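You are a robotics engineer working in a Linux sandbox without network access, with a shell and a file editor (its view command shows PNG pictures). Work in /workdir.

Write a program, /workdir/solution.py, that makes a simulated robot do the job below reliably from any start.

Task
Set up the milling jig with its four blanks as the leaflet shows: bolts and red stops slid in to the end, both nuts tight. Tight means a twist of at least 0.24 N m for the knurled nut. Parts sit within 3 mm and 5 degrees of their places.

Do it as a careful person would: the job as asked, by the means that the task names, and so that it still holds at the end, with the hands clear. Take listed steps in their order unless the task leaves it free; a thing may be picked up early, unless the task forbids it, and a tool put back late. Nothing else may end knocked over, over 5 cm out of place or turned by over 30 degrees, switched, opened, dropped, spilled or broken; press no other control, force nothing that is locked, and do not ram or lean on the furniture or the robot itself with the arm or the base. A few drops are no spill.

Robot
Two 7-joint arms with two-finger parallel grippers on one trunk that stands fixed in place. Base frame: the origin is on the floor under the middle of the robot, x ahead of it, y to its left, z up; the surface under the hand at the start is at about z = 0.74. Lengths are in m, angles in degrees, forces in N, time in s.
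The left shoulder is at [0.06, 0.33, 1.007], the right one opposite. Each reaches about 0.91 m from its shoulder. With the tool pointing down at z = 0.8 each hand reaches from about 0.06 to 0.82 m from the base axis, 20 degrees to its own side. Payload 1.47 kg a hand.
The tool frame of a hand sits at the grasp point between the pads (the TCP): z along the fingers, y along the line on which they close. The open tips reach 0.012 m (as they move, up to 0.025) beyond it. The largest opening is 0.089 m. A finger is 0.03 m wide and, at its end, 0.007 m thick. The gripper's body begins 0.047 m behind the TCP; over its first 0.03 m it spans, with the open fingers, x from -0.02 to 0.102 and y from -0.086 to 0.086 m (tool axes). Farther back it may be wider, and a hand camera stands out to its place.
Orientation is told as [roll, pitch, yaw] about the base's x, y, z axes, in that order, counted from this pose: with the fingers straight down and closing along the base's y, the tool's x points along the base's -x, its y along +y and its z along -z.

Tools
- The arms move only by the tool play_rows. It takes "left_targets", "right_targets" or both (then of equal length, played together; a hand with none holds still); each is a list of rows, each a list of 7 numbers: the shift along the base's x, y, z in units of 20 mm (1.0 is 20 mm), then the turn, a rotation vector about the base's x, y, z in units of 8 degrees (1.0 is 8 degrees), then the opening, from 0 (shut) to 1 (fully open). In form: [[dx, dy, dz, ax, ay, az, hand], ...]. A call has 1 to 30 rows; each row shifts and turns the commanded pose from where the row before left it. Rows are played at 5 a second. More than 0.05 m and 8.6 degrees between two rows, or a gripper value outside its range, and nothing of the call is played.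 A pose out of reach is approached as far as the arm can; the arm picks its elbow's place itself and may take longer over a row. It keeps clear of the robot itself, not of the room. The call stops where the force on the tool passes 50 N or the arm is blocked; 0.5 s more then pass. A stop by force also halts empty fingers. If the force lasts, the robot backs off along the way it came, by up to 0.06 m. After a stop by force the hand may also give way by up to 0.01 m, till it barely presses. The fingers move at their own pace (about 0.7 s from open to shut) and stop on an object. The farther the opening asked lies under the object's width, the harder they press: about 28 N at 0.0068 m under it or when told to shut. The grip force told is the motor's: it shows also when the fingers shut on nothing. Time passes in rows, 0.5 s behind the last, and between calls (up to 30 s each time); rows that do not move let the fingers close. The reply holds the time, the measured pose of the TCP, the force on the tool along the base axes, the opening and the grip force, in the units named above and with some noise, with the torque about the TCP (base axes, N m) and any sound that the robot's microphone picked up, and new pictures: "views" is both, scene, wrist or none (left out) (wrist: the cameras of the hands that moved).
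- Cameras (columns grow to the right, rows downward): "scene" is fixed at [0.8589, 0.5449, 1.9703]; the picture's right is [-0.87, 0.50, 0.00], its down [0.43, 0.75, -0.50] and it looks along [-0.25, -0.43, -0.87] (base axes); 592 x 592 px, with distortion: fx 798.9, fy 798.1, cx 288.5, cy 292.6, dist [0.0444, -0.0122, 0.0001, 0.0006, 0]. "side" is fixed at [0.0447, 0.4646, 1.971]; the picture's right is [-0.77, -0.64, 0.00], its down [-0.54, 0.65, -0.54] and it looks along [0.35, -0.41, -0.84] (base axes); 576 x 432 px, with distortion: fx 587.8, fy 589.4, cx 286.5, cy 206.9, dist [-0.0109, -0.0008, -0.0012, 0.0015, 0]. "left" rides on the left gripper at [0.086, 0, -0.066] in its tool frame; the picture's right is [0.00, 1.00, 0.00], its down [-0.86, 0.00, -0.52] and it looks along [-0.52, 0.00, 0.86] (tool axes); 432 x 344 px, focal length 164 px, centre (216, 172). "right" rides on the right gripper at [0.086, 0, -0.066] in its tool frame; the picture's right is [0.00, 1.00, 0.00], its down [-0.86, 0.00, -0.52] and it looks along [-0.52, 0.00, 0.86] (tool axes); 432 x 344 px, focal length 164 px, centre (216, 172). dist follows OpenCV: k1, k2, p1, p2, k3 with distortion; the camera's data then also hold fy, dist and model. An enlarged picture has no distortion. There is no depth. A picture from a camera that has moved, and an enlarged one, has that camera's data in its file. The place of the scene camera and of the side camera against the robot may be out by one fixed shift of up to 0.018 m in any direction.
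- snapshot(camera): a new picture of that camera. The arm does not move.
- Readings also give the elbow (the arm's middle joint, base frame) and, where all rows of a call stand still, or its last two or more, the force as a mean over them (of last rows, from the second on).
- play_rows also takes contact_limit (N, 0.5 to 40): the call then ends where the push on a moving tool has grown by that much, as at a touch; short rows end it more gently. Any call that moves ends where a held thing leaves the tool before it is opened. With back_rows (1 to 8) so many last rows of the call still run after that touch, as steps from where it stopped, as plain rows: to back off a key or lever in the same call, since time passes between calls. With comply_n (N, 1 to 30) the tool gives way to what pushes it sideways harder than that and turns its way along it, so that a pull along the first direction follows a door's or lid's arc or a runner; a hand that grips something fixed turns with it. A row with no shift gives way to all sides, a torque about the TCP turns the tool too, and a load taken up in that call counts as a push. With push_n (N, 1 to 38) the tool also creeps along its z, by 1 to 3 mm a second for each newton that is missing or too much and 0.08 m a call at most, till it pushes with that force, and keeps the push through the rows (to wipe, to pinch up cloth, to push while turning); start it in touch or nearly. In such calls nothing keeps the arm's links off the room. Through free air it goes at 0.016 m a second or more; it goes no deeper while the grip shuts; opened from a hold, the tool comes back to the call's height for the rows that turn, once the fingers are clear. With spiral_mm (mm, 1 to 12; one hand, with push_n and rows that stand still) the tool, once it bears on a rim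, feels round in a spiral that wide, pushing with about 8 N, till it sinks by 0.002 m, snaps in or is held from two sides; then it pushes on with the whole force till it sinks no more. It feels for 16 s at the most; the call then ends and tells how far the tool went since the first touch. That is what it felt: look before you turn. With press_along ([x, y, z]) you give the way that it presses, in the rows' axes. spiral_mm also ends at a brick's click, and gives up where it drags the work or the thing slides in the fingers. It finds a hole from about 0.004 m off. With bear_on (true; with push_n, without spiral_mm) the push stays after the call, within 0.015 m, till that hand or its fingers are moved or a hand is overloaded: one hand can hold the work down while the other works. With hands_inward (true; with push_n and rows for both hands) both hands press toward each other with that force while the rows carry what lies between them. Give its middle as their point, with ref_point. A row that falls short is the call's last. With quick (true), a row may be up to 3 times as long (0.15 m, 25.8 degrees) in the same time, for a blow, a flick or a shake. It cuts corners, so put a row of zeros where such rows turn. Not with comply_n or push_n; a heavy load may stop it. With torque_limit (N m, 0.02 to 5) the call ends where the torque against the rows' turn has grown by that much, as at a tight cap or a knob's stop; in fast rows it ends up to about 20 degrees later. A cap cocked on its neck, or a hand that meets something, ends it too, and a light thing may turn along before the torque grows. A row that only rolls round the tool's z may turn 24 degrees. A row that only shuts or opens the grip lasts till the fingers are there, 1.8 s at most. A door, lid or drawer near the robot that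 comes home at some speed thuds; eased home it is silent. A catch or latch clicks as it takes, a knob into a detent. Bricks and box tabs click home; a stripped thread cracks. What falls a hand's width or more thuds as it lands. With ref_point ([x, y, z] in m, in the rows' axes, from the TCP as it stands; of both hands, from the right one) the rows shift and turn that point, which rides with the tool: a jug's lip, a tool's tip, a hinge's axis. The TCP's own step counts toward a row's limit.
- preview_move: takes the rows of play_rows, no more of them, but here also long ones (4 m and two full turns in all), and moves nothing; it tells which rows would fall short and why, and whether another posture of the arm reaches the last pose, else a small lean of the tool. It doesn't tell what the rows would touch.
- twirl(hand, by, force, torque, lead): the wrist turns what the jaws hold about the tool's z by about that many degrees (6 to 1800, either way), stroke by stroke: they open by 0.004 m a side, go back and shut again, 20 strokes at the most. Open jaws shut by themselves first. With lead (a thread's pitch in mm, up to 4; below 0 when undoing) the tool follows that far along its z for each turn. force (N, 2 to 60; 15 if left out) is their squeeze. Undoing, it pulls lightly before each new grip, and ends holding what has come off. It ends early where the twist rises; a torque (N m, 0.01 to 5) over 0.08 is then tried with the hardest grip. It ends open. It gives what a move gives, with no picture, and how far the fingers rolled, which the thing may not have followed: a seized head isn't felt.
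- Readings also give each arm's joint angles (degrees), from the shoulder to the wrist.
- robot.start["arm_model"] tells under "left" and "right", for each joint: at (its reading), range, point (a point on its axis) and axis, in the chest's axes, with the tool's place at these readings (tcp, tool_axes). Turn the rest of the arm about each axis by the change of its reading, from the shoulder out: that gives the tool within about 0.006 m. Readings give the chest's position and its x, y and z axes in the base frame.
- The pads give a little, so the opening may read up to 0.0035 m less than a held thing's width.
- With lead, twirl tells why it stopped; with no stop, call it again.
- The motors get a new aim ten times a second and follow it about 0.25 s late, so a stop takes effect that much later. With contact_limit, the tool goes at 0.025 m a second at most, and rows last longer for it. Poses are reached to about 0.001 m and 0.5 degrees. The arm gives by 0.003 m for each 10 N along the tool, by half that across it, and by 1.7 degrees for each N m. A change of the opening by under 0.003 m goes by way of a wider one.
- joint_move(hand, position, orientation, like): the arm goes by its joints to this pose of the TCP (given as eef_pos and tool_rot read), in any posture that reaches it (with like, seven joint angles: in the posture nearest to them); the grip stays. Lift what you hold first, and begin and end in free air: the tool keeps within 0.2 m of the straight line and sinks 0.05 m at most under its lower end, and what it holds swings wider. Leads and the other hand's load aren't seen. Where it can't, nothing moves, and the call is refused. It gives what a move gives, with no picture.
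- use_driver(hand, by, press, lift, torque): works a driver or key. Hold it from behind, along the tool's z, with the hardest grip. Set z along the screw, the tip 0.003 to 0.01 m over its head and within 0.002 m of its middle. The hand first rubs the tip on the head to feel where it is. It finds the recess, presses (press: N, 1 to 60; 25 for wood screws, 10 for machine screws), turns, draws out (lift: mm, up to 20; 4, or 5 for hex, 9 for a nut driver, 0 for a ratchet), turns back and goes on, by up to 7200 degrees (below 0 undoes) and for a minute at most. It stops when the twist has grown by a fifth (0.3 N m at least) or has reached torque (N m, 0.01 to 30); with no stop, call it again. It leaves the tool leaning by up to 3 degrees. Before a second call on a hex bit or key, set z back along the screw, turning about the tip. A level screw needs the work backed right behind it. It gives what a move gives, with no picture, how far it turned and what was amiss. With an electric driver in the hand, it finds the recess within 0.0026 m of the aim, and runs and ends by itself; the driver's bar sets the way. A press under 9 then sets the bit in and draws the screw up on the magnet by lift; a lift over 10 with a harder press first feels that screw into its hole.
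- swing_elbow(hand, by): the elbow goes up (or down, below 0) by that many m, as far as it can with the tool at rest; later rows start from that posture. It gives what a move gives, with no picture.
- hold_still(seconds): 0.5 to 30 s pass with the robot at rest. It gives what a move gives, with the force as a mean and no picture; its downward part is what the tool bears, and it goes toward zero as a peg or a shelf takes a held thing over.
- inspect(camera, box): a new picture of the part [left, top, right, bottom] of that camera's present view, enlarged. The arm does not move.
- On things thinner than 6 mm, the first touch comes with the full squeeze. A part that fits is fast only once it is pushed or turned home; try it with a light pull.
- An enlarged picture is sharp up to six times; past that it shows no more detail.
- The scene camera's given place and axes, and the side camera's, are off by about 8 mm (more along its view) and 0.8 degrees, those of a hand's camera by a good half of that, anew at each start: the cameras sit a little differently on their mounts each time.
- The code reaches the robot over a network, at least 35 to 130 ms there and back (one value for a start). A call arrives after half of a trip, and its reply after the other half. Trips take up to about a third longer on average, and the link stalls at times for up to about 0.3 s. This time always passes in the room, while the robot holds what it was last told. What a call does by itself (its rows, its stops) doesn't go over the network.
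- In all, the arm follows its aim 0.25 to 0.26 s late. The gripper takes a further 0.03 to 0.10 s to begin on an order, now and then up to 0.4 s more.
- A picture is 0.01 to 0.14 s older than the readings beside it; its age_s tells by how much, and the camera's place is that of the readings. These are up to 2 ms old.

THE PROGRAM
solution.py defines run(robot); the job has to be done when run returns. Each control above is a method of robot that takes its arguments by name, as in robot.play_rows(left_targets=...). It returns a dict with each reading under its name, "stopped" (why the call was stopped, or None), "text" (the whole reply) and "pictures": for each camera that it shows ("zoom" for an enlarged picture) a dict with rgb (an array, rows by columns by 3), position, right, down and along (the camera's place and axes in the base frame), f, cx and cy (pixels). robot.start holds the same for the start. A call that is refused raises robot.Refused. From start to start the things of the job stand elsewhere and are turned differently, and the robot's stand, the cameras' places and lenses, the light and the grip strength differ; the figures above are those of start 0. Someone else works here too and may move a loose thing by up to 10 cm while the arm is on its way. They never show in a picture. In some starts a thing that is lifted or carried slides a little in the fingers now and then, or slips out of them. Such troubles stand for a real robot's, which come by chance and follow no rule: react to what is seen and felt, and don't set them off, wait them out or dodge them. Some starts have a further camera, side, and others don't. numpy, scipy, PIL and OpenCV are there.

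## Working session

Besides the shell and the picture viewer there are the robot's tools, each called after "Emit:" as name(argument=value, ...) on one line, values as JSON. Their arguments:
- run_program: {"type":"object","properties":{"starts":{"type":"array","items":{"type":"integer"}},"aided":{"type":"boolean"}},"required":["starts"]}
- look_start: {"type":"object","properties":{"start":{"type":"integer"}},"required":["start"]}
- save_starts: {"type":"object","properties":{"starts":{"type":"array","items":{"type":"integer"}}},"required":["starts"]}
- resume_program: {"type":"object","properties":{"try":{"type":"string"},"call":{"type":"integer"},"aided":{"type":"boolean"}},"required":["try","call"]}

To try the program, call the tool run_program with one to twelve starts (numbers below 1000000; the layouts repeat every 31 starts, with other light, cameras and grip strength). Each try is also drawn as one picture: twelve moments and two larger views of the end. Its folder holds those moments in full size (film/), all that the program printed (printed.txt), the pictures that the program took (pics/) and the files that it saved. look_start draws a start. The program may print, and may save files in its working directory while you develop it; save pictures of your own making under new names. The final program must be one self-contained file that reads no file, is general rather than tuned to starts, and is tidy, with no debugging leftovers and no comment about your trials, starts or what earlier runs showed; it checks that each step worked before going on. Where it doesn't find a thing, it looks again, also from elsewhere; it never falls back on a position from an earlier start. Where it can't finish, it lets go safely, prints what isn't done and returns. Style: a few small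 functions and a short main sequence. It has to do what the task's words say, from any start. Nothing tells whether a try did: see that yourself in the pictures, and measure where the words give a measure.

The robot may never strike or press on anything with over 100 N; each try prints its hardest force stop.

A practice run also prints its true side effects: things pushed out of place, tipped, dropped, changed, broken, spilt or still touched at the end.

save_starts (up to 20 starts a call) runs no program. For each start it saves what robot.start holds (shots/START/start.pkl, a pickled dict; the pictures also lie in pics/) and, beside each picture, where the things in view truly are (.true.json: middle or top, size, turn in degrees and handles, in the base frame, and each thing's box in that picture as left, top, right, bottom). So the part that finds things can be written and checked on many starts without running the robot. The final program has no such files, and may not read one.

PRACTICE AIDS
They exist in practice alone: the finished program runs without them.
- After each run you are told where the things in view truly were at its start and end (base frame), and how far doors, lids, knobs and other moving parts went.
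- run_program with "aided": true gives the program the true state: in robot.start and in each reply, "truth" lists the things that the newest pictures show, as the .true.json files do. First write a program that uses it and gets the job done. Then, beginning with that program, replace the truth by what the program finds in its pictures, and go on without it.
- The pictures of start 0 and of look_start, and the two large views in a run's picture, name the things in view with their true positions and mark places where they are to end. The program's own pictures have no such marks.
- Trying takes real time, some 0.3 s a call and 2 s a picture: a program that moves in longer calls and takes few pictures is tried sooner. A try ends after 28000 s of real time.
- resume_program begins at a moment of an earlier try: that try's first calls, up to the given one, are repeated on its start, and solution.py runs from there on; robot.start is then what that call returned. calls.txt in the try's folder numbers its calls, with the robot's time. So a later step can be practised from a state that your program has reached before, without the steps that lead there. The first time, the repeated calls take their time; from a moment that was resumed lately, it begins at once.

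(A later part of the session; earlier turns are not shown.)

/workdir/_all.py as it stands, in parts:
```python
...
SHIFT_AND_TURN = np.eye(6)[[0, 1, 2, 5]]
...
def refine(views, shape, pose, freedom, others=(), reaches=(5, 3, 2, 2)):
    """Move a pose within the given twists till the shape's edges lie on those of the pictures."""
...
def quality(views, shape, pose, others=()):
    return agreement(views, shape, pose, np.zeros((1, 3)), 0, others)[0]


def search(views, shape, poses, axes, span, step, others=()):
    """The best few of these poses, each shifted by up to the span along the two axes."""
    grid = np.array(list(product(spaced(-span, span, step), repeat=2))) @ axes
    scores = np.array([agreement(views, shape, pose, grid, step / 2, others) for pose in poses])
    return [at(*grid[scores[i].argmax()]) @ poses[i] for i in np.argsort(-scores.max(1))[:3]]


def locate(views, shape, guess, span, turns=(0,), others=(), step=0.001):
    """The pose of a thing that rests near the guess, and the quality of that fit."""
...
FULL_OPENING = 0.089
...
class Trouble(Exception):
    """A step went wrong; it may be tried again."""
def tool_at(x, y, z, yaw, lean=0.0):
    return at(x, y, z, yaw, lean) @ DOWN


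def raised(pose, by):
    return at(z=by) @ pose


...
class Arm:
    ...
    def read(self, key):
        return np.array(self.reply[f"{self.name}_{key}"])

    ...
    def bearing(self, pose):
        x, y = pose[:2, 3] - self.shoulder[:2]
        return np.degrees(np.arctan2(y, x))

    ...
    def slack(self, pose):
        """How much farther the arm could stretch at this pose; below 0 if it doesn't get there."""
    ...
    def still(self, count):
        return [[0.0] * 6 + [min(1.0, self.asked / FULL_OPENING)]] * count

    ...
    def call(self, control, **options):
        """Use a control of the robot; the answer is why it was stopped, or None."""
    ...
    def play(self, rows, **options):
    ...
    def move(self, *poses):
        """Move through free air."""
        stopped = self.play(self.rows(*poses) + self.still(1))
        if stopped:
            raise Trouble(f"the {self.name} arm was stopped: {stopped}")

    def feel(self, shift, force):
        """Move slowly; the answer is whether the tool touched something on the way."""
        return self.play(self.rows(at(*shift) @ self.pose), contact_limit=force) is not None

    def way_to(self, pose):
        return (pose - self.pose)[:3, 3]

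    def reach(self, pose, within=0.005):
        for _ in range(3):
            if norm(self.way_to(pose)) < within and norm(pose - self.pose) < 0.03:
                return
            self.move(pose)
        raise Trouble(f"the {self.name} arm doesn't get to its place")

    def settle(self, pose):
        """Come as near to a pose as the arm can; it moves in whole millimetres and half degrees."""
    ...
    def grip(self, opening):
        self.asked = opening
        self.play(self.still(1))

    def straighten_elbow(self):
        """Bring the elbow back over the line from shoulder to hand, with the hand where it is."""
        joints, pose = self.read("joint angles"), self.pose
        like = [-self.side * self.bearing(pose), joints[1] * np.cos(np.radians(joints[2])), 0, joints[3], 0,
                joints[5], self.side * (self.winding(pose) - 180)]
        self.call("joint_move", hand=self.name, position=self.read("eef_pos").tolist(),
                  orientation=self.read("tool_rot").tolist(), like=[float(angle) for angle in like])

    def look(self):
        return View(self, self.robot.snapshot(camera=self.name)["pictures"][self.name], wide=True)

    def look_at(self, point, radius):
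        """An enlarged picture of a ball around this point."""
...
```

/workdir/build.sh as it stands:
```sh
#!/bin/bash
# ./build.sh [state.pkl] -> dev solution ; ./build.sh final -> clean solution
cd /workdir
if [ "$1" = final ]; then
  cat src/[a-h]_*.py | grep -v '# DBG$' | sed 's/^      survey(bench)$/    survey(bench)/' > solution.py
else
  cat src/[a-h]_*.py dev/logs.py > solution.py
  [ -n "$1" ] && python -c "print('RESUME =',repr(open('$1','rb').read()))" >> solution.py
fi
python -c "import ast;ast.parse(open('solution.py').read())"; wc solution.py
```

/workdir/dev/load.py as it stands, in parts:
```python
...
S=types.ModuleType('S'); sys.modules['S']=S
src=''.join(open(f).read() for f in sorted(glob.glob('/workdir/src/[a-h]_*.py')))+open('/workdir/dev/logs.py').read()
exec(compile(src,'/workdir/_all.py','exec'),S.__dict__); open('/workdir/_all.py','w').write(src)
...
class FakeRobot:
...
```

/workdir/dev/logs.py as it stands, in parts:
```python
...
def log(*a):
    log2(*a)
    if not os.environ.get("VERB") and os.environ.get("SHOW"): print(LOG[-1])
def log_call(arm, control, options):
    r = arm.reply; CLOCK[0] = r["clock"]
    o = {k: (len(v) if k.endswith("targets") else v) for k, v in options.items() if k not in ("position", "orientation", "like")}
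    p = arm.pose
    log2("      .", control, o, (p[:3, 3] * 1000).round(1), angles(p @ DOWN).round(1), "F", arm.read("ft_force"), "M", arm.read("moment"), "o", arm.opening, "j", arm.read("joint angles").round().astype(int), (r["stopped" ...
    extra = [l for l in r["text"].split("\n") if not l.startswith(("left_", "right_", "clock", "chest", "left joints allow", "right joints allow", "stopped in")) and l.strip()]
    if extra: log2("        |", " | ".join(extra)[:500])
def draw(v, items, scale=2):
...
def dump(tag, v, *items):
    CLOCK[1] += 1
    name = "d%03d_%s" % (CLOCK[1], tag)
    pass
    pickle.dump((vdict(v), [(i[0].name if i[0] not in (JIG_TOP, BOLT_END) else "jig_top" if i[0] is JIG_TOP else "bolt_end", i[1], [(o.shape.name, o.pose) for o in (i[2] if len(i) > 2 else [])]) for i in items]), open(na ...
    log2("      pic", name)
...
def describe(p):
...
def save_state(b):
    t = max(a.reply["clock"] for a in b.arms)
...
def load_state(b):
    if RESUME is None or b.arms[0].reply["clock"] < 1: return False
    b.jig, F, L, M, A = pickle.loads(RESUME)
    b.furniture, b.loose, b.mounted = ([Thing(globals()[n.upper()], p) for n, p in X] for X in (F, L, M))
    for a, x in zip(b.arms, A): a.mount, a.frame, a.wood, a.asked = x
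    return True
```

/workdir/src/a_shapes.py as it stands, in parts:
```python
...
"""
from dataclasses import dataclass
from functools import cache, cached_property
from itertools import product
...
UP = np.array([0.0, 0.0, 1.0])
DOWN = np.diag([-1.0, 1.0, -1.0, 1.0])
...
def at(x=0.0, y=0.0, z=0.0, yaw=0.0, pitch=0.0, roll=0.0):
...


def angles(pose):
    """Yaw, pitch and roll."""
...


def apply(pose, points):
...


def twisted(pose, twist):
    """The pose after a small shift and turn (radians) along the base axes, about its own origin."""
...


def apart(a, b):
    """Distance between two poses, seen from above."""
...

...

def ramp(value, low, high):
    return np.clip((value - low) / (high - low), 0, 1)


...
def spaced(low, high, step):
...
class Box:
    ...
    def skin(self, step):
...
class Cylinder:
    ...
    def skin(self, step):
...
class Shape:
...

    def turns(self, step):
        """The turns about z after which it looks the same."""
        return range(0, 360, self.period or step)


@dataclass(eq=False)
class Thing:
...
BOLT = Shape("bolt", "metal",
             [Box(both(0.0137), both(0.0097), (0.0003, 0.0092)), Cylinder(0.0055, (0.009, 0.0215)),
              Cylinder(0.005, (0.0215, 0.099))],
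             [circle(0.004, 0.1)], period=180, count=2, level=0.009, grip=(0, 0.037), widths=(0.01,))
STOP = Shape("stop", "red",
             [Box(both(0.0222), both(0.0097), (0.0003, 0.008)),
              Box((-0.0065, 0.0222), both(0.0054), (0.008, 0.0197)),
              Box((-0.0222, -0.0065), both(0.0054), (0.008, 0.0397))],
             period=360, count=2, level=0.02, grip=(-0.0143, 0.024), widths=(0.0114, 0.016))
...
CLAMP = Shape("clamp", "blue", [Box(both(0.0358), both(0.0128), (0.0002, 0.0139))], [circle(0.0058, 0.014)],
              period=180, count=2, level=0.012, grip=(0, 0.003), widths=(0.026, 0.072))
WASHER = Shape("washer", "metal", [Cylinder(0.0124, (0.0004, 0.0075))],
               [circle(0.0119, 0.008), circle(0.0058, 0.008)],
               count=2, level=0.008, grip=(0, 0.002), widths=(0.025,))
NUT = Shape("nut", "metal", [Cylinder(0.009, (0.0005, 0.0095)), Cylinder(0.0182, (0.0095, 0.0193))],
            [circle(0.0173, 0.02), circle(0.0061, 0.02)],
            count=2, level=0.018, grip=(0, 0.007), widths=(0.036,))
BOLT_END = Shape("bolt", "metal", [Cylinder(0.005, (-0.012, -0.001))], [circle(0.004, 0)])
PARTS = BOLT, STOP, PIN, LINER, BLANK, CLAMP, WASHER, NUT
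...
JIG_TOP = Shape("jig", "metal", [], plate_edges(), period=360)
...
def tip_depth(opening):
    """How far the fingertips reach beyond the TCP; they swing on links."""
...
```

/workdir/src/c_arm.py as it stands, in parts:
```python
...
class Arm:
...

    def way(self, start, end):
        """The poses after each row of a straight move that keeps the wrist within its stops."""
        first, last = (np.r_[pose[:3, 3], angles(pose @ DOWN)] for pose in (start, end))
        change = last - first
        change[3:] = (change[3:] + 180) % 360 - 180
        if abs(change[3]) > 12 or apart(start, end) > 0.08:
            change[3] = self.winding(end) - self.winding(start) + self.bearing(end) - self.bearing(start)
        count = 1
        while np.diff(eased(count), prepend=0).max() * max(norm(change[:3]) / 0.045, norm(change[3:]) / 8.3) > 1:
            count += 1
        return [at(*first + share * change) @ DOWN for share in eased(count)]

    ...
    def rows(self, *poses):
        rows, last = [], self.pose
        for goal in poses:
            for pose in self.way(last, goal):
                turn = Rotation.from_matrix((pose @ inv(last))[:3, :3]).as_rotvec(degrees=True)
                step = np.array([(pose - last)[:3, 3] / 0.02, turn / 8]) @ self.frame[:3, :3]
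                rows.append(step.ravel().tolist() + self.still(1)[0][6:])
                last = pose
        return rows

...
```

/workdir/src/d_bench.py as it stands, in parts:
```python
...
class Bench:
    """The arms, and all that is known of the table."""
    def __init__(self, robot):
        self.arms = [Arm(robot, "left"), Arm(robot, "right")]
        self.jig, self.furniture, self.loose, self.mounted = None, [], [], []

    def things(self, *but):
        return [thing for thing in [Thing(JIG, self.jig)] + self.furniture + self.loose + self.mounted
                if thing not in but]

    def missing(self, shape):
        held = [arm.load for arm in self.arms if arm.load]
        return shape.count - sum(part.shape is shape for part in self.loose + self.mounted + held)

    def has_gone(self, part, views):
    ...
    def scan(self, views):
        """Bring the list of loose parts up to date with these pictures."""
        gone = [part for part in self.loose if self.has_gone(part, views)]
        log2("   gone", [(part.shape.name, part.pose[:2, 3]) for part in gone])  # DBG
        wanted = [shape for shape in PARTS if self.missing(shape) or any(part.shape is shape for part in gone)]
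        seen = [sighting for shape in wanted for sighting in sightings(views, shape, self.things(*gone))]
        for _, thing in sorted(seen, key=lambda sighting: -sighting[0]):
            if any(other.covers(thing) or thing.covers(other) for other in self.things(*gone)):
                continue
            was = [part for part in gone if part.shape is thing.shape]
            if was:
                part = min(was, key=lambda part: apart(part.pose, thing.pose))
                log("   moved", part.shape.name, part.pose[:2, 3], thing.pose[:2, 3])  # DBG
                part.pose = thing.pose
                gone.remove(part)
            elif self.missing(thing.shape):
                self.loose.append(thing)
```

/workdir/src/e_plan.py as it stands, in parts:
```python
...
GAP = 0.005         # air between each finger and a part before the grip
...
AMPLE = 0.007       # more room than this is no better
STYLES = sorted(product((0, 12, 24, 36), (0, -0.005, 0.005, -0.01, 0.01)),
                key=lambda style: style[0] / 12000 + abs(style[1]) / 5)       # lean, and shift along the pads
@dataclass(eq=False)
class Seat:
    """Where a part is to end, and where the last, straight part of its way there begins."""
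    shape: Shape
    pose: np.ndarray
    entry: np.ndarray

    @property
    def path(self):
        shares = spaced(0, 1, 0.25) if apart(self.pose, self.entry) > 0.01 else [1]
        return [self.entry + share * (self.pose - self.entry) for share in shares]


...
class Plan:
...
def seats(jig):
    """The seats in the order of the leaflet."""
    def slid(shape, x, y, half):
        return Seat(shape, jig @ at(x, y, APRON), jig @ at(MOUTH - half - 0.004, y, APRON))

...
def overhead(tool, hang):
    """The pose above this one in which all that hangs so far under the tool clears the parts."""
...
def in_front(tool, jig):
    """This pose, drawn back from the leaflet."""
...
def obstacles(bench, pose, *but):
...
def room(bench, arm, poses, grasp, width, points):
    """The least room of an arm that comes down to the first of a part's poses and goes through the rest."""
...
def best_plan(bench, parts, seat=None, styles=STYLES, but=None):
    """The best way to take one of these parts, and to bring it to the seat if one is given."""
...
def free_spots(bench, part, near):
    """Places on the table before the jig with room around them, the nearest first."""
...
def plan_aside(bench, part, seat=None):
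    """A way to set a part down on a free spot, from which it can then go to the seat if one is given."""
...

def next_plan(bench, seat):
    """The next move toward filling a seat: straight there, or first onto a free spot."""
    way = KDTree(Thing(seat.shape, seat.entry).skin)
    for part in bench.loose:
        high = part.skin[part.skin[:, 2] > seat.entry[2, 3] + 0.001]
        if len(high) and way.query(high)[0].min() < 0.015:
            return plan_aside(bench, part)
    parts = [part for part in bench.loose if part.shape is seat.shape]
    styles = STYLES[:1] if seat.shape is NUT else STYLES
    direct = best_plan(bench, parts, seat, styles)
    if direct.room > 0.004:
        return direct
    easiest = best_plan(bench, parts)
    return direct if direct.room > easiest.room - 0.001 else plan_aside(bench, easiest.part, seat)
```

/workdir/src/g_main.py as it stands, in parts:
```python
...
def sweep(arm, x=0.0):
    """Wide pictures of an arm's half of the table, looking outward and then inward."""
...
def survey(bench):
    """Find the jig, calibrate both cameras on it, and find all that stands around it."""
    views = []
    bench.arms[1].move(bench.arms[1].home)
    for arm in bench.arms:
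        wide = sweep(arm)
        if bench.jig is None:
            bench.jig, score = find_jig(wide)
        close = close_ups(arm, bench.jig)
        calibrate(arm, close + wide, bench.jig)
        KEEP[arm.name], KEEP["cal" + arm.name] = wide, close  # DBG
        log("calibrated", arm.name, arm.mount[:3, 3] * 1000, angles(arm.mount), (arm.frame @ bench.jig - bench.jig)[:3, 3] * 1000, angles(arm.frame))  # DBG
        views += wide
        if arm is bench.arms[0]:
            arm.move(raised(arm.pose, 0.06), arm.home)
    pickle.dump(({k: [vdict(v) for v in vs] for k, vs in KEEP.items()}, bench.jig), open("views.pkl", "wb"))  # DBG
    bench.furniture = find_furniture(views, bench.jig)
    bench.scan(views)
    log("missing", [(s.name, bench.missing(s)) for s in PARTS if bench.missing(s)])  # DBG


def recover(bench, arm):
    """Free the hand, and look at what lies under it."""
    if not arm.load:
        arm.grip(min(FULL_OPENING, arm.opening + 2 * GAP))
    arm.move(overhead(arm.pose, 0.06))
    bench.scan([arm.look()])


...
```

```bash
cd /workdir; python - <<'E'
s=open('src/a_shapes.py').read()
s=s.replace('''              Cylinder(0.005, (0.0215, 0.099))],''','''              Cylinder(0.005, (0.0215, 0.062)), Cylinder(0.0047, (0.062, 0.099))],''')
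s=s.replace('[Cylinder(0.005, (-0.012, -0.001))]','[Cylinder(0.0047, (-0.016, -0.001))]')
s=s.replace('''
    def turns(self, step):
        """The turns about z after which it looks the same."""
        return range(0, 360, self.period or step)
''','')
open('src/a_shapes.py','w').write(s)

s=open('src/d_bench.py').read()
s=s.replace('''        self.arms = [Arm(robot, "left"), Arm(robot, "right")]
        self.jig, self.furniture, self.loose, self.mounted = None, [], [], []
''','''        self.arms = [Arm(robot, "left"), Arm(robot, "right")]
        self.arm = self.arms[1]     # the one at work; the other waits at home
        self.jig, self.furniture, self.loose, self.mounted = None, [], [], []

    def imagined(self, loose, more=()):
        """The table with only these loose parts, and with more seats filled."""
        bench = copy(self)
        bench.loose, bench.mounted = list(loose), self.mounted + list(more)
        return bench
''')
s=s.replace('''        held = [arm.load for arm in self.arms if arm.load]
        return shape.count - sum(part.shape is shape for part in self.loose + self.mounted + held)
''','''        return shape.count - sum(part.shape is shape for part in self.loose + self.mounted + [self.arm.load] if part)
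''')
s=s.replace('''            elif self.missing(thing.shape):
                self.loose.append(thing)
''','''            elif self.missing(thing.shape):
                log("   found", thing.shape.name, thing.pose[:2, 3])  # DBG
                self.loose.append(thing)
''')
open('src/d_bench.py','w').write(s)

s=open('src/a_shapes.py').read()
s=s.replace("from dataclasses import dataclass\n","from copy import copy\nfrom dataclasses import dataclass\n")
open('src/a_shapes.py','w').write(s)

s=open('src/e_plan.py').read()
s=s.replace('''class Seat:
    """Where a part is to end, and where the last, straight part of its way there begins."""
    shape: Shape
    pose: np.ndarray
    entry: np.ndarray
''','''class Seat(Thing):
    """A part where it is to end, and the pose at which the last, straight part of its way begins."""
    entry: np.ndarray
''')
s=s.replace("MOUTH - half - 0.004","MOUTH - half - 0.005")
a=s.index("def next_plan(")
s=s[:a]+'''def plan_release(bench):
    """A way to set the load down on a free spot, as it is held."""
    arm = bench.arm
    part, grasp = Thing(arm.load.shape, arm.pose @ arm.load.pose), inv(arm.load.pose)
    for spot, turn in product(free_spots(bench, part, arm.pose), sorted(range(-180, 180, 30), key=abs)):
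        pose = spot @ at(yaw=angles(part.pose)[0] + turn)
        space = room(bench, arm, [pose], grasp, arm.width, obstacles(bench, pose))
        if space > 0.002:
            return Plan(space, space, arm, part, grasp, arm.width, Seat(part.shape, pose, raised(pose, 0.01)), 0)
    raise Trouble(f"there is no free spot for the {part.shape.name}")


def must_go_first(bench, seat, part):
    """A loose part that stands in the way to a seat, or that can't be taken once the seat is filled."""
    way = KDTree(Thing(seat.shape, seat.entry).skin)
    now, later = bench.imagined([]), bench.imagined([], [seat])
    for other in bench.loose:
        high = other.skin[other.skin[:, 2] > seat.entry[2, 3] + 0.001]
        if other is part or apart(other.pose, seat.pose) > 0.16:
            continue
        if len(high) and way.query(high)[0].min() < 0.015:
            return other
        left = best_plan(later, [other]).room
        if left < 0.003 and left < best_plan(now, [other]).room - 0.001:
            return other


def detours(bench, parts, seat, styles):
    """Moves that may make more room, each with the room that it has and makes."""
    easiest = best_plan(bench, parts)
    if easiest.arm:
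        yield plan_aside(bench, easiest.part, seat), AMPLE
    for other in bench.loose:
        if other not in parts and any(apart(other.pose, thing.pose) < 0.13 for thing in parts + [seat]):
            rest = bench.imagined(part for part in bench.loose if part is not other)
            made = max(best_plan(rest, parts, seat, styles).room,
                       best_plan(rest, parts).room if easiest.room < 0.003 else -1)
            if made > easiest.room + 0.001 or easiest.room >= 0.003:
                yield plan_aside(bench, other), made


def next_plan(bench, seat):
    """The next move toward filling a seat: straight there, or first onto a free spot."""
    parts = [part for part in bench.loose if part.shape is seat.shape]
    if not parts:
        raise Trouble(f"no {seat.shape.name} is to be seen")
    styles = STYLES[:1] if seat.shape is NUT else STYLES
    plan = best_plan(bench, parts, seat, styles)
    first = must_go_first(bench, seat, plan.part)
    if first:
        plan = plan_aside(bench, first, seat if first in parts else None) or plan
    elif plan.room < 0.003:
        best = plan.room + 0.001
        for detour, made in detours(bench, parts, seat, styles):
            if detour and min(detour.room, made) > best:
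                plan, best = detour, min(detour.room, made) + 0.001
            if best > 0.004:
                break
    if plan.room < -0.003:
        raise Trouble(f"no hand gets at a {seat.shape.name}")
    return plan
'''
open('src/e_plan.py','w').write(s)
E
cat > src/f_act.py <<'E'


# ---------------------------------------------------------------- handling

TORQUE = 0.35       # N m, for the nuts
PITCH = 1.5         # mm, of their thread
THREAD = 0.008      # a nut stands this far over its seat where its thread begins


def hang(arm):
    """How far the fingers and their load reach under the TCP."""
    depth = 0.027
    if arm.load:
        depth = max(depth, -(arm.load.skin @ arm.pose[2, :3]).min())
    return depth


def travel(bench, goal):
    """Go up, over and down to a pose, passing in front of the leaflet."""
    arm = bench.arm
    up, over = overhead(arm.pose, hang(arm)), overhead(goal, hang(arm))
    stops = [arm.pose]
    for pose in (up, in_front(up, bench.jig), in_front(over, bench.jig), over):
        if norm(pose - stops[-1]) > 0.004:
            stops.append(pose)
    arm.move(*stops[1:])
    arm.reach(over)
    arm.reach(goal)


def call_on(bench, arm):
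    """Send the other arm home, and give this one a good posture."""
    if bench.arm is not arm:
        travel(bench, bench.arm.home)
        bench.arm = arm
    if abs(arm.read("joint angles")[2]) > 50:
        arm.move(overhead(arm.pose, 0.1), overhead(in_front(arm.pose, bench.jig), 0.1))
        arm.straighten_elbow()


def measure(bench, part, flips=(0,)):
    """Look closely at a part that rests on something; the answer is its pose, or None."""
    view = bench.arm.look_at(part.middle, max(0.04, 0.7 * part.shape.height))
    others = bench.things(part)
    turns = [a + b for a in flips for b in (-6, 0, 6)] if part.shape.period else [0]
    pose, score = locate([view], part.shape, part.pose, 0.006, turns, others)
    log("   measure", part.shape.name, (pose - part.pose)[:3, 3] * 1000, angles(inv(part.pose) @ pose)[0], score)  # DBG
    dump("measure_" + part.shape.name, view, (part.shape, pose, others))  # DBG
    return pose if score > 0.35 else None


def approach(bench, plan):
    """Bring the open fingers over a part, and make sure that it and its neighbours are as planned."""
    arm, part, before = plan.arm, plan.part, plan.part.pose
    call_on(bench, arm)
    arm.asked = plan.width + 2 * GAP
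    travel(bench, overhead(before @ plan.grasp, hang(arm)))
    bench.scan([arm.look()])
    if part.pose is not before:
        raise Trouble(f"a {part.shape.name} has been moved")
    if room(bench, arm, [before], plan.grasp, plan.width, obstacles(bench, before, part)) < plan.room - 0.003:
        raise Trouble(f"something new stands beside a {part.shape.name}")
    arm.move(raised(before @ plan.grasp, part.shape.height - part.shape.grip[1] + 0.02))
    pose = measure(bench, part, range(0, part.shape.period, 180))
    if pose is None:
        bench.loose.remove(part)
        raise Trouble(f"a {part.shape.name} is no longer where it was")
    part.pose = pose
    space = room(bench, arm, [pose], plan.grasp, plan.width, obstacles(bench, pose, part))
    if abs(angles(inv(before) @ pose)[0]) > 30 or space < min(0.002, plan.room - 0.002):
        raise Trouble(f"the way to a {part.shape.name} is not as planned")
    return space


def grasp_part(plan, tight):
    """Come down around a part and shut the fingers on it."""
    arm, part, name = plan.arm, plan.part, plan.part.shape.name
    tool = part.pose @ plan.grasp
    above = raised(tool, part.shape.height - part.shape.grip[1] + 0.004)
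    arm.reach(above, 0.0025)
    if tight:
        arm.settle(above)
    if arm.feel(arm.way_to(tool), 4) and norm(arm.way_to(tool)) > 0.003:
        raise Trouble(f"the fingers met something on the way to a {name}")
    arm.grip(0)
    if abs(arm.opening - plan.width + 0.001) > 0.0035:
        raise Trouble(f"the fingers missed a {name}")
    arm.load, arm.width = Thing(part.shape, inv(arm.pose) @ part.pose), plan.width


def take(bench, plan):
    space = approach(bench, plan)
    grasp_part(plan, tight=space < 0.005)
    bench.loose.remove(plan.part)


def check_load(arm, view):
    """Measure how the load sits in the fingers, also after a slide."""
    shape, tool = arm.load.shape, arm.pose
    x, y, z = tool[:3, :3].T
    expected, none = tool @ arm.load.pose, np.zeros(3)
    firm = [np.r_[x, none], np.r_[y, none]] + [np.r_[none, expected[:3, 2]]] * bool(shape.period)
    pose = refine([view], shape, expected, np.array(firm), reaches=(4, 3, 2, 2))
    pads = tool @ at(z=tip_depth(arm.width) - 0.008)
    tilted = [pads @ at(pitch=angle) @ inv(pads) @ expected for angle in range(-15, 16, 3)]
    loose = np.array(firm + [np.r_[z, none], np.r_[none, y]])
    slid = max((refine([view], shape, guess, loose) for guess in search([view], shape, tilted, [x, z], 0.012, 0.001)),
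               key=lambda fit: quality([view], shape, fit))
    scores = quality([view], shape, pose), quality([view], shape, slid)
    log("   hold", shape.name, (inv(tool) @ (pose - expected))[:3, 3] * 1000, angles(inv(expected) @ pose), "| slid", (inv(tool) @ (slid - expected))[:3, 3] * 1000, angles(inv(expected) @ slid), scores)  # DBG
    if scores[1] > scores[0] + (0.1 if abs(x @ (pose - expected)[:3, 3]) < 0.0012 else -0.02):
        log("   SLID")  # DBG
        pose = slid
    arm.load.pose = inv(tool) @ pose


def sight(bench, seat):
    """Measure the load and its seat in one picture; the answer is how far the seat lies from where it was thought."""
    arm = bench.arm
    load = Thing(arm.load.shape, arm.pose @ arm.load.pose)
    view = arm.look_at((load.middle + seat.entry[:3, 3]) / 2 - 0.01 * UP, 0.07)
    check_load(arm, view)
    load.pose = arm.pose @ arm.load.pose
    others = bench.things()[1:] + [load]
    jig = refine([view], JIG_TOP, bench.jig, SHIFT_AND_TURN, others, reaches=(7, 4, 3, 2))
    shift = jig @ inv(bench.jig)
    log("   jig", (shift @ seat.entry - seat.entry)[:3, 3] * 1000, angles(shift)[0], quality([view], JIG_TOP, jig, others))  # DBG
    items = [(load.shape, load.pose), (JIG_TOP, jig, others)]  # DBG
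    if seat.shape in (CLAMP, WASHER, NUT):
        end = shift @ raised(seat.entry, -0.004)
        pose, score = locate([view], BOLT_END, end, 0.003, others=[load], step=0.0005)
        log("   bolt end", (pose - end)[:3, 3] * 1000, score)  # DBG
        items.append((BOLT_END, pose, [load]))  # DBG
        if score > 0.3:
            shift = pose @ inv(end) @ shift
    dump("sight_" + seat.shape.name, view, *items)  # DBG
    return shift


def slide_in(arm, entry, end):
    """Set the load on the apron and push it along the slot to the end."""
    arm.settle(raised(entry, 0.006))
    if not arm.feel(-0.014 * UP, 2.5):
        return False
    log("   apron", arm.way_to(entry) * -1000)  # DBG
    way = (end - entry)[:3, 3]
    touched = arm.feel(way * (1 + 0.007 / norm(way)) - 0.0005 * UP, 8)
    log("   slid to", (arm.pose - end)[:3, 3] * 1000)  # DBG
    if touched and apart(arm.pose, end) < 0.004:
        return True
    arm.feel(arm.way_to(entry) * [1, 1, 0], 20)
    return False


def lower_in(arm, entry, end):
    """Lower the load into its hole, or over its bolt."""
    arm.settle(entry)
    arm.feel(UP * (arm.way_to(end)[2] - 0.005), 8)
    log("   lowered to", (arm.pose - end)[:3, 3] * 1000)  # DBG
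    if arm.way_to(end)[2] < -0.002:
        arm.play(arm.still(2), push_n=12, spiral_mm=3, press_along=[0, 0, -1])
        arm.feel(UP * (arm.way_to(end)[2] - 0.005), 8)
        log("   SPIRAL to", (arm.pose - end)[:3, 3] * 1000)  # DBG
    if arm.way_to(end)[2] > -0.002:
        return True
    arm.feel(UP * arm.way_to(entry)[2], 20)
    return False


def twirl(arm, by):
    """Turn a nut on its bolt; the answer is whether the twist rose to the full torque."""
    arm.load = None
    stopped = arm.call("twirl", hand=arm.name, by=by, force=15, torque=TORQUE, lead=PITCH)
    arm.asked = arm.opening
    return "torque asked for" in (stopped or "")


def start_nut(arm, entry, end):
    """Set the nut on its bolt and turn it till the thread has taken."""
    if not lower_in(arm, entry, raised(end, THREAD)):
        return False
    twirl(arm, 400)
    return True


def let_go(bench):
    arm = bench.arm
    arm.load = None
    arm.grip(arm.width + 2 * GAP)
    arm.move(overhead(raised(arm.pose, 0.03), hang(arm)))


def mount(bench, plan):
    """Bring the load into its seat."""
    arm, seat, turn = plan.arm, plan.seat, at(yaw=plan.turn)
    fit = {BOLT: slide_in, STOP: slide_in, NUT: start_nut}.get(seat.shape, lower_in)
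    for _ in range(3):
        back = at(x=-0.025 if seat.shape is CLAMP else 0)
        travel(bench, raised(seat.entry @ turn @ inv(arm.load.pose) @ back, 0.03))
        shift = sight(bench, seat)
        if fit(arm, *(shift @ pose @ turn @ inv(arm.load.pose) for pose in (seat.entry, seat.pose))):
            bench.mounted.append(seat)
            return let_go(bench)
    raise Trouble(f"a {seat.shape.name} doesn't go into its place")


def set_down(bench, plan):
    """Set the load down on a free spot."""
    arm, part = plan.arm, Thing(plan.seat.shape, plan.seat.pose @ at(yaw=plan.turn))
    travel(bench, raised(part.pose @ inv(arm.load.pose), 0.035))
    check_load(arm, arm.look_at(apply(arm.pose, arm.load.middle), 0.06))
    end = part.pose @ inv(arm.load.pose)
    arm.move(raised(end, 0.008))
    arm.feel(arm.way_to(raised(end, -0.008)), 4)
    log("   set down", (arm.pose - end)[:3, 3] * 1000)  # DBG
    bench.loose.append(part)
    let_go(bench)


def tighten(bench, seat):
    """Run a nut down its bolt till it is tight, and try the torque once more."""
    plan = best_plan(bench, [seat], styles=STYLES[:1])
    arm, tool, tight = plan.arm, seat.pose @ plan.grasp, 0
    call_on(bench, arm)
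    arm.asked, arm.width = plan.width + 2 * GAP, plan.width
    travel(bench, raised(tool, 0.025))
    for _ in range(7):
        tool = twisted(arm.pose, np.r_[arm.way_to(raised(tool, 0)), 0, 0, 0])
        arm.settle(tool_at(*tool[:3, 3], angles(arm.pose @ DOWN)[0]))
        tight = tight + 1 if twirl(arm, 1800) else 0
        if tight == 2:
            return let_go(bench)
    raise Trouble("a nut doesn't get tight")


def misfit(seat, pose):
    """How far a part is from its seat, as a share of what is allowed."""
    turn = abs(angles(inv(seat.pose) @ pose)[0]) if seat.shape is CLAMP else 0
    return max(apart(seat.pose, pose) / 0.003, turn / 5)


def confirm(bench, seat):
    """Look whether a part sits right, from a second side if the first leaves a doubt."""
    arm, pose = bench.arm, measure(bench, seat)
    for winding in (150, 240):
        if pose is not None and misfit(seat, pose) < 0.8:
            return
        yaw = winding + arm.bearing(seat.pose)
        travel(bench, overhead(tool_at(*seat.pose[:3, 3], yaw), hang(arm)))
        pose = measure(bench, seat)
    if pose is None or misfit(seat, pose) > 1:
        raise Trouble(f"a {seat.shape.name} doesn't sit right")
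E
python - <<'E'
s=open('/workdir/src/g_main.py').read()
a=s.index("def recover(")
s=s[:a]+'''def look_around(bench):
    """Look from one place after another, the nearest first, till no part is missing."""
    spots = [at(x, y) for x, y in product((0.36, 0.52, 0.68), spaced(-0.54, 0.54, 0.18))]
    views = [bench.arm.look()]
    bench.scan(views)
    for spot in sorted(spots, key=lambda spot: apart(spot, bench.arm.pose)):
        if not any(bench.missing(shape) for shape in PARTS):
            return
        arm = bench.arm if bench.arm.side * spot[1, 3] > -0.1 else bench.arms[bench.arm.side > 0]
        pose = tool_at(*spot[:2, 3], 0.96, arm.bearing(spot) + 120)
        if arm.slack(pose) > 0.01 and spot[0, 3] < bench.jig[0, 3] + 0.1:
            call_on(bench, arm)
            travel(bench, pose)
            views.append(arm.look())
            bench.scan(views[-3:])
    log("missing", [(s.name, bench.missing(s)) for s in PARTS if bench.missing(s)])  # DBG


def free_hand(bench):
    """Set down what the hand holds, and lift it clear."""
    arm = bench.arm
    if arm.load:
        set_down(bench, plan_release(bench))
    elif arm.asked == 0:
        arm.grip(min(FULL_OPENING, arm.opening + 2 * GAP))
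    arm.move(overhead(arm.pose, 0.06))


def fill(bench, seat):
    """Bring a part into its seat, setting aside what is in the way."""
    for _ in range(6):
        if seat in bench.mounted:
            break
        save_state(bench)  # DBG
        plan = next_plan(bench, seat)
        log("PLAN", describe(plan), "" if plan.seat is seat else "ASIDE")  # DBG
        take(bench, plan)
        (mount if plan.seat is seat else set_down)(bench, plan)
    else:
        raise Trouble(f"there is no room for a {seat.shape.name}")
    if seat.shape is NUT:
        tighten(bench, seat)
    confirm(bench, seat)


def persist(bench, step, *arguments):
    """Do a step; after a trouble, free the hand, look around and try again."""
    for attempt in range(6):
        try:
            if attempt:
                free_hand(bench)
                look_around(bench)
            return step(bench, *arguments)
        except Trouble as trouble:
            print(f"Trouble: {trouble}")
            log("TROUBLE", trouble)  # DBG
            last = trouble
            if str(trouble).count("slipped"): dump("slip", bench.arm.look())  # DBG
            if str(trouble).startswith("no ") and attempt > 1: break  # DBG
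    raise last


def park(bench):
    """Leave both hands empty and at home."""
    try:
        free_hand(bench)
        travel(bench, bench.arm.home)
    except Trouble as trouble:
        print(f"The {bench.arm.name} hand is not at home: {trouble}")


def run(robot):
    bench = Bench(robot)
    try:
        if not load_state(bench):  # DBG
          survey(bench)
        for seat in seats(bench.jig)[len(bench.mounted):]:
            persist(bench, fill, seat)
        print("The jig is set up.")
    except Trouble as trouble:
        left = [seat.shape.name for seat in seats(np.eye(4))[len(bench.mounted):]]
        print(f"Not done, as {trouble}. Still to be mounted: {', '.join(left) or 'nothing'}.")
    if bench.jig is not None:
        park(bench)
'''
s=s.replace('''    for arm in bench.arms:
        wide = sweep(arm)''','''    for arm in bench.arms:
        bench.arm = arm
        wide = sweep(arm)''')
open('/workdir/src/g_main.py','w').write(s)
s=open('/workdir/dev/logs.py').read()
s=s.replace("""a.asked = x
""","""a.asked = x
    b.arm = max(b.arms, key=lambda a: apart(a.pose, a.home))
""")
s=s.replace("if extra: log2","if extra: log2")
open('/workdir/dev/logs.py','w').write(s)
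E
sed -i 's/bench.scan(\[arm.look()\])/bench.scan([arm.look()])/' src/f_act.py; cd dev; cat > t9.py <<'E'
from load import *
import os
def simulate(b,verbose=True):
    n=0;worst=1;t0=time.time()
    for seat in seats(b.jig)[len(b.mounted):]:
        for k in range(6):
            t=time.time()
            try: p=next_plan(b,seat)
            except Trouble as e: print('TROUBLE',e); return None
            n+=1
            worst=min(worst,p.room)
            if verbose or p.room<.003: print(describe(p),'' if p.seat is seat else 'ASIDE','%.1fs'%(time.time()-t))
            p.part.pose=p.seat.pose@at(yaw=p.turn)
            if p.seat is seat: b.loose.remove(p.part); b.mounted.append(seat); break
        else: print('LOOP'); return
    print('moves',n,'worst %.1f'%(worst*1000),'time %.0f'%(time.time()-t0)); return worst
def from_state(f):
    b=Bench(FakeRobot()); b.jig,F,L,M,A=pickle.load(open(f,'rb'))
    b.furniture,b.loose,b.mounted=([Thing(getattr(S,n.upper()),p) for n,p in X] for X in(F,L,M))
    return b
if __name__=='__main__':
  for f in sys.argv[1:]:
    if 'state' in f: b=from_state(f)
    else:
      b=Bench(FakeRobot()); b.jig,F,L=pickle.load(open(f,'rb'))
      b.furniture,b.loose=([Thing(getattr(S,n.upper()),p) for n,p in X] for X in(F,L))
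    simulate(b)
E
python t9.py map_*.pkl
```

```text
bolt   right room  7.0 from [ 0.659 -0.232] yaw -169 lean  0 w 10 shift 0 psi 182 -> [0.542 0.041] yaw -180 psi 142  0.6s
bolt   right room  7.0 from [ 0.743 -0.255] yaw -175 lean  0 w 10 shift 0 psi 179 -> [ 0.542 -0.139] yaw  150 psi 128  0.4s
blank  left  room  7.0 from [0.398 0.039] yaw  140 lean  0 w 58 shift 0 psi 181 -> [ 0.372 -0.06 ] yaw  130 psi 181 ASIDE 0.8s
stop   right room  7.0 from [ 0.451 -0.338] yaw  -28 lean  0 w 11 shift 0 psi 332 -> [0.505 0.041] yaw    0 psi 319  0.2s
stop   right room  7.0 from [ 0.55  -0.286] yaw  -18 lean  0 w 11 shift 0 psi 336 -> [ 0.505 -0.139] yaw    0 psi 336  0.3s
pin    right room  7.0 from [ 0.4   -0.189] yaw -160 lean  0 w 16 shift 0 psi 177 -> [ 0.502 -0.049] yaw -150 psi 178  0.5s
liner  right room  7.0 from [0.345 0.134] yaw -120 lean  0 w 44 shift 0 psi 182 -> [ 0.542 -0.184] yaw -130 psi 213  0.2s
liner  left  room  7.0 from [0.593 0.219] yaw  160 lean  0 w 44 shift 0 psi 172 -> [ 0.542 -0.094] yaw  130 psi 171  0.5s
liner  left  room  7.0 from [0.603 0.318] yaw  170 lean  0 w 44 shift 0 psi 171 -> [ 0.542 -0.004] yaw  130 psi 165  0.6s
liner  left  room  7.0 from [0.672 0.215] yaw  130 lean  0 w 44 shift 0 psi 141 -> [0.542 0.086] yaw  130 psi 157  0.5s
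blank  right room  7.0 from [ 0.622 -0.024] yaw -150 lean  0 w 58 shift 0 psi 181 -> [ 0.542 -0.184] yaw -140 psi 203  0.2s
blank  left  room  7.0 from [ 0.372 -0.06 ] yaw  130 lean  0 w 58 shift 0 psi 181 -> [ 0.542 -0.094] yaw  140 psi 181  0.3s
blank  left  room  7.0 from [0.472 0.26 ] yaw  170 lean  0 w 58 shift 0 psi 180 -> [ 0.542 -0.004] yaw  140 psi 175  0.3s
blank  left  room  7.0 from [0.617 0.092] yaw  150 lean  0 w 58 shift 0 psi 173 -> [0.542 0.086] yaw  140 psi 167  0.2s
clamp  right room  7.0 from [ 0.55  -0.394] yaw -147 lean  0 w 26 shift 0 psi 221 -> [0.542 0.041] yaw  -90 psi 232  0.1s
clamp  right room  7.0 from [ 0.629 -0.127] yaw  142 lean  0 w 26 shift 5 psi 123 -> [ 0.542 -0.139] yaw   90 psi  69  0.1s
washer right room  7.0 from [ 0.484 -0.507] yaw  160 lean  0 w 25 shift 0 psi 183 -> [0.542 0.041] yaw -140 psi 182  0.2s
washer right room  7.0 from [ 0.631 -0.326] yaw  180 lean  0 w 25 shift 0 psi 180 -> [ 0.542 -0.139] yaw -160 psi 178  0.2s
nut    right room  7.0 from [ 0.362 -0.301] yaw -170 lean  0 w 36 shift 0 psi 184 -> [0.542 0.041] yaw -140 psi 182  0.2s
nut    right room  7.0 from [ 0.334 -0.53 ] yaw  140 lean  0 w 36 shift 0 psi 176 -> [ 0.542 -0.139] yaw -160 psi 178  0.1s
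moves 20 worst 7.0 time 7
bolt   right room  7.0 from [ 0.625 -0.391] yaw  179 lean  0 w 10 shift 0 psi 185 -> [ 0.595 -0.061] yaw  170 psi 143  0.4s
bolt   right room  7.0 from [ 0.588 -0.481] yaw  166 lean  0 w 10 shift 0 psi 182 -> [ 0.595 -0.241] yaw  160 psi 150  1.0s
stop   right room  7.0 from [ 0.7   -0.268] yaw  -63 lean  0 w 11 shift 0 psi 291 -> [ 0.558 -0.061] yaw   -0 psi 331  0.3s
stop   right room  7.0 from [ 0.643 -0.46 ] yaw   12 lean  0 w 11 shift 0 psi  25 -> [ 0.558 -0.241] yaw   -0 psi 349  0.8s
pin    right room  7.0 from [ 0.545 -0.353] yaw   90 lean  0 w 16 shift 5 psi  93 -> [ 0.555 -0.151] yaw  140 psi 120  0.5s
liner  right room  7.0 from [ 0.43  -0.136] yaw -150 lean  0 w 44 shift 0 psi 182 -> [ 0.594 -0.286] yaw -130 psi 225  1.0s
liner  right room  7.0 from [0.497 0.076] yaw -130 lean  0 w 44 shift 0 psi 187 -> [ 0.595 -0.196] yaw -130 psi 216  0.6s
liner  left  room  7.0 from [0.595 0.328] yaw  170 lean  0 w 44 shift 0 psi 170 -> [ 0.595 -0.106] yaw  130 psi 169  0.4s
liner  left  room  7.0 from [0.7   0.336] yaw  170 lean  0 w 44 shift 0 psi 169 -> [ 0.595 -0.016] yaw  130 psi 163  0.4s
blank  right room  7.0 from [ 0.686 -0.145] yaw -160 lean  0 w 58 shift 0 psi 184 -> [ 0.594 -0.286] yaw -140 psi 215  0.9s
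blank  right room  7.0 from [0.619 0.092] yaw  170 lean 12 w 58 shift 0 psi 133 -> [ 0.595 -0.196] yaw  140 psi 125  0.6s
blank  left  room  7.0 from [0.617 0.208] yaw  170 lean  0 w 58 shift 5 psi 182 -> [ 0.595 -0.106] yaw  -70 psi 329  0.3s
blank  left  room  7.0 from [0.799 0.135] yaw  160 lean 24 w 58 shift 0 psi 175 -> [ 0.595 -0.016] yaw  140 psi 173  1.1s
clamp  right room  7.0 from [ 0.362 -0.212] yaw -135 lean  0 w 72 shift 0 psi 203 -> [ 0.595 -0.061] yaw  180 psi 153  0.0s
clamp  right room  7.0 from [ 0.718 -0.574] yaw   94 lean 12 w 72 shift 0 psi 114 -> [ 0.595 -0.241] yaw  180 psi 170  0.8s
washer right room  7.0 from [ 0.338 -0.304] yaw -170 lean  0 w 25 shift 0 psi 185 -> [ 0.595 -0.061] yaw -150 psi 183  0.3s
washer right room  6.1 from [ 0.481 -0.322] yaw   10 lean  0 w 25 shift 10 psi   9 -> [ 0.595 -0.241] yaw   20 psi  11  1.1s
nut    right room  7.0 from [ 0.521 -0.598] yaw  150 lean  0 w 36 shift 0 psi 180 -> [ 0.595 -0.061] yaw -150 psi 183  0.2s
nut    right room  7.0 from [ 0.465 -0.265] yaw  -10 lean  0 w 36 shift 0 psi 341 -> [ 0.595 -0.241] yaw  -10 psi 340  0.2s
moves 19 worst 6.1 time 11
```

```bash
cd /workdir; python - <<'E'
s=open('src/f_act.py').read()
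s=s.replace('''        tool = twisted(arm.pose, np.r_[arm.way_to(raised(tool, 0)), 0, 0, 0])
''','')
open('src/f_act.py','w').write(s)
s=open('src/c_arm.py').read()
s=s.replace('''    def way(self, start, end):
        """The poses after each row of a straight move that keeps the wrist within its stops."""''','''    def way(self, start, end, wound):
        """The poses after each row of a straight move that keeps the wrist, wound so far, within its stops."""''')
s=s.replace("self.winding(end) - self.winding(start) + self.bearing(end)","self.winding(end) - wound + self.bearing(end)")
s=s.replace('''        change[3:] = (change[3:] + 180) % 360 - 180
''','''        change[3:] = wrapped(change[3:])
''')
s=s.replace('''        rows, last = [], self.pose
        for goal in poses:
            for pose in self.way(last, goal):
''','''        rows, last, wound = [], self.pose, 180 + self.side * self.read("joint angles")[6]
        for goal in poses:
            for pose in self.way(last, goal, wound + wrapped(self.winding(last) - wound)):
''')
s=s.replace('''                last = pose
        return rows''','''                last, wound = pose, wound + wrapped(self.winding(pose) - wound)
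        return rows''')
open('src/c_arm.py','w').write(s)
s=open('src/a_shapes.py').read()
s=s.replace('''def ramp(''','''def wrapped(angle):
    return (angle + 180) % 360 - 180


def ramp(''')
open('src/a_shapes.py','w').write(s)
s=open('dev/logs.py').read()
s=s.replace('''    if extra: log2''','''    extra = [l for l in extra if not l.startswith(("stopped: the twist",))]
    if extra: log2''')
s=s.replace('''.replace("the force on''','''.replace("the twist at the wrist rose to the torque asked for", "TIGHT").replace("the force on''')
open('dev/logs.py','w').write(s)
E
./build.sh runs/010_start0/state_00509.2.pkl; grep -n " 509\.\| 508\." runs/010_start0/calls.txt
```

```text
 1413  8114 78963 solution.py
358:358 508.0 s play_rows
359:359 509.2 s play_rows
360:360 509.2 s inspect
```

Emit:
run_program(starts=[1])

```text
start 1: the program ran to its end; ended at 407 s after 297 calls; force stops 0; side effects: none; picture: runs/011_start1/film.png
truly, at the start (base frame, m): bronze liner middle [0.293, 0.4, 0.757], turned 17.0 degrees; flanged blank middle [0.662, 0.146, 0.771], turned -23.0 degrees; bronze liner middle [0.432, 0.446, 0.757], turned -71.0 degrees; flanged blank middle [0.72, 0.577, 0.771], turned 94.0 degrees; bronze liner middle [0.412, 0.091, 0.757], turned 123.0 degrees; flanged blank middle [0.765, 0.481, 0.771], turned -164.0 degrees; bronze liner middle [0.463, 0.337, 0.757], turned 46.0 degrees; flanged blank middle [0.675, 0.292, 0.771], turned -59.0 degrees; slot bolt middle [0.685, -0.188, 0.79], turned -66.0 degrees; slot stop middle [0.663, -0.034, 0.76], turned 164.0 degrees; bridge clamp middle [0.421, -0.099, 0.747], turned -180.0 degrees; thick washer middle [0.654, -0.279, 0.744], turned -142.0 degrees; slot bolt middle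 [0.621, -0.182, 0.79], turned -99.0 degrees; slot stop middle [0.788, -0.228, 0.76], turned 63.0 degrees; bridge clamp middle [0.6, -0.257, 0.747], turned 85.0 degrees; thick washer middle [0.545, -0.306, 0.744], turned 159.0 degrees
truly, at the end (base frame, m): bronze liner middle [0.293, 0.4, 0.757], turned 17.0 degrees; flanged blank middle [0.662, 0.146, 0.771], turned -23.0 degrees; bronze liner middle [0.432, 0.446, 0.757], turned -71.0 degrees; flanged blank middle [0.72, 0.577, 0.771], turned 94.0 degrees; bronze liner middle [0.412, 0.091, 0.757], turned 123.0 degrees; flanged blank middle [0.765, 0.481, 0.771], turned -164.0 degrees; bronze liner middle [0.463, 0.337, 0.757], turned 46.0 degrees; flanged blank middle [0.675, 0.292, 0.771], turned -59.0 degrees; slot bolt middle [0.414, 0.218, 0.79], turned -89.0 degrees; slot stop middle [0.663, -0.034, 0.76], turned 164.0 degrees; bridge clamp middle [0.421, -0.099, 0.747], turned -180.0 degrees; thick washer middle [0.654, -0.279, 0.744], turned -142.0 degrees; slot bolt middle [0.621, -0.182, 0.79], turned -99.0 degrees; slot stop middle [0.788, -0.228, 0.76], turned 63.0 degrees; bridge clamp middle [0.6, -0.257, 0.747], turned 85.0 degrees; thick washer middle [0.545, -0.306, 0.744], turned 159.0 degrees
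Trouble: a bolt doesn't go into its place
Trouble: a bolt doesn't go into its place
Trouble: a bolt doesn't go into its place
Trouble: a bolt doesn't go into its place
Trouble: a bolt doesn't go into its place
Trouble: a bolt doesn't go into its place
Not done, as a bolt doesn't go into its place. Still to be mounted: bolt, bolt, stop, stop, pin, liner, liner, liner, liner, blank, blank, blank, blank, clamp, clamp, washer, washer, nut, nut.
```

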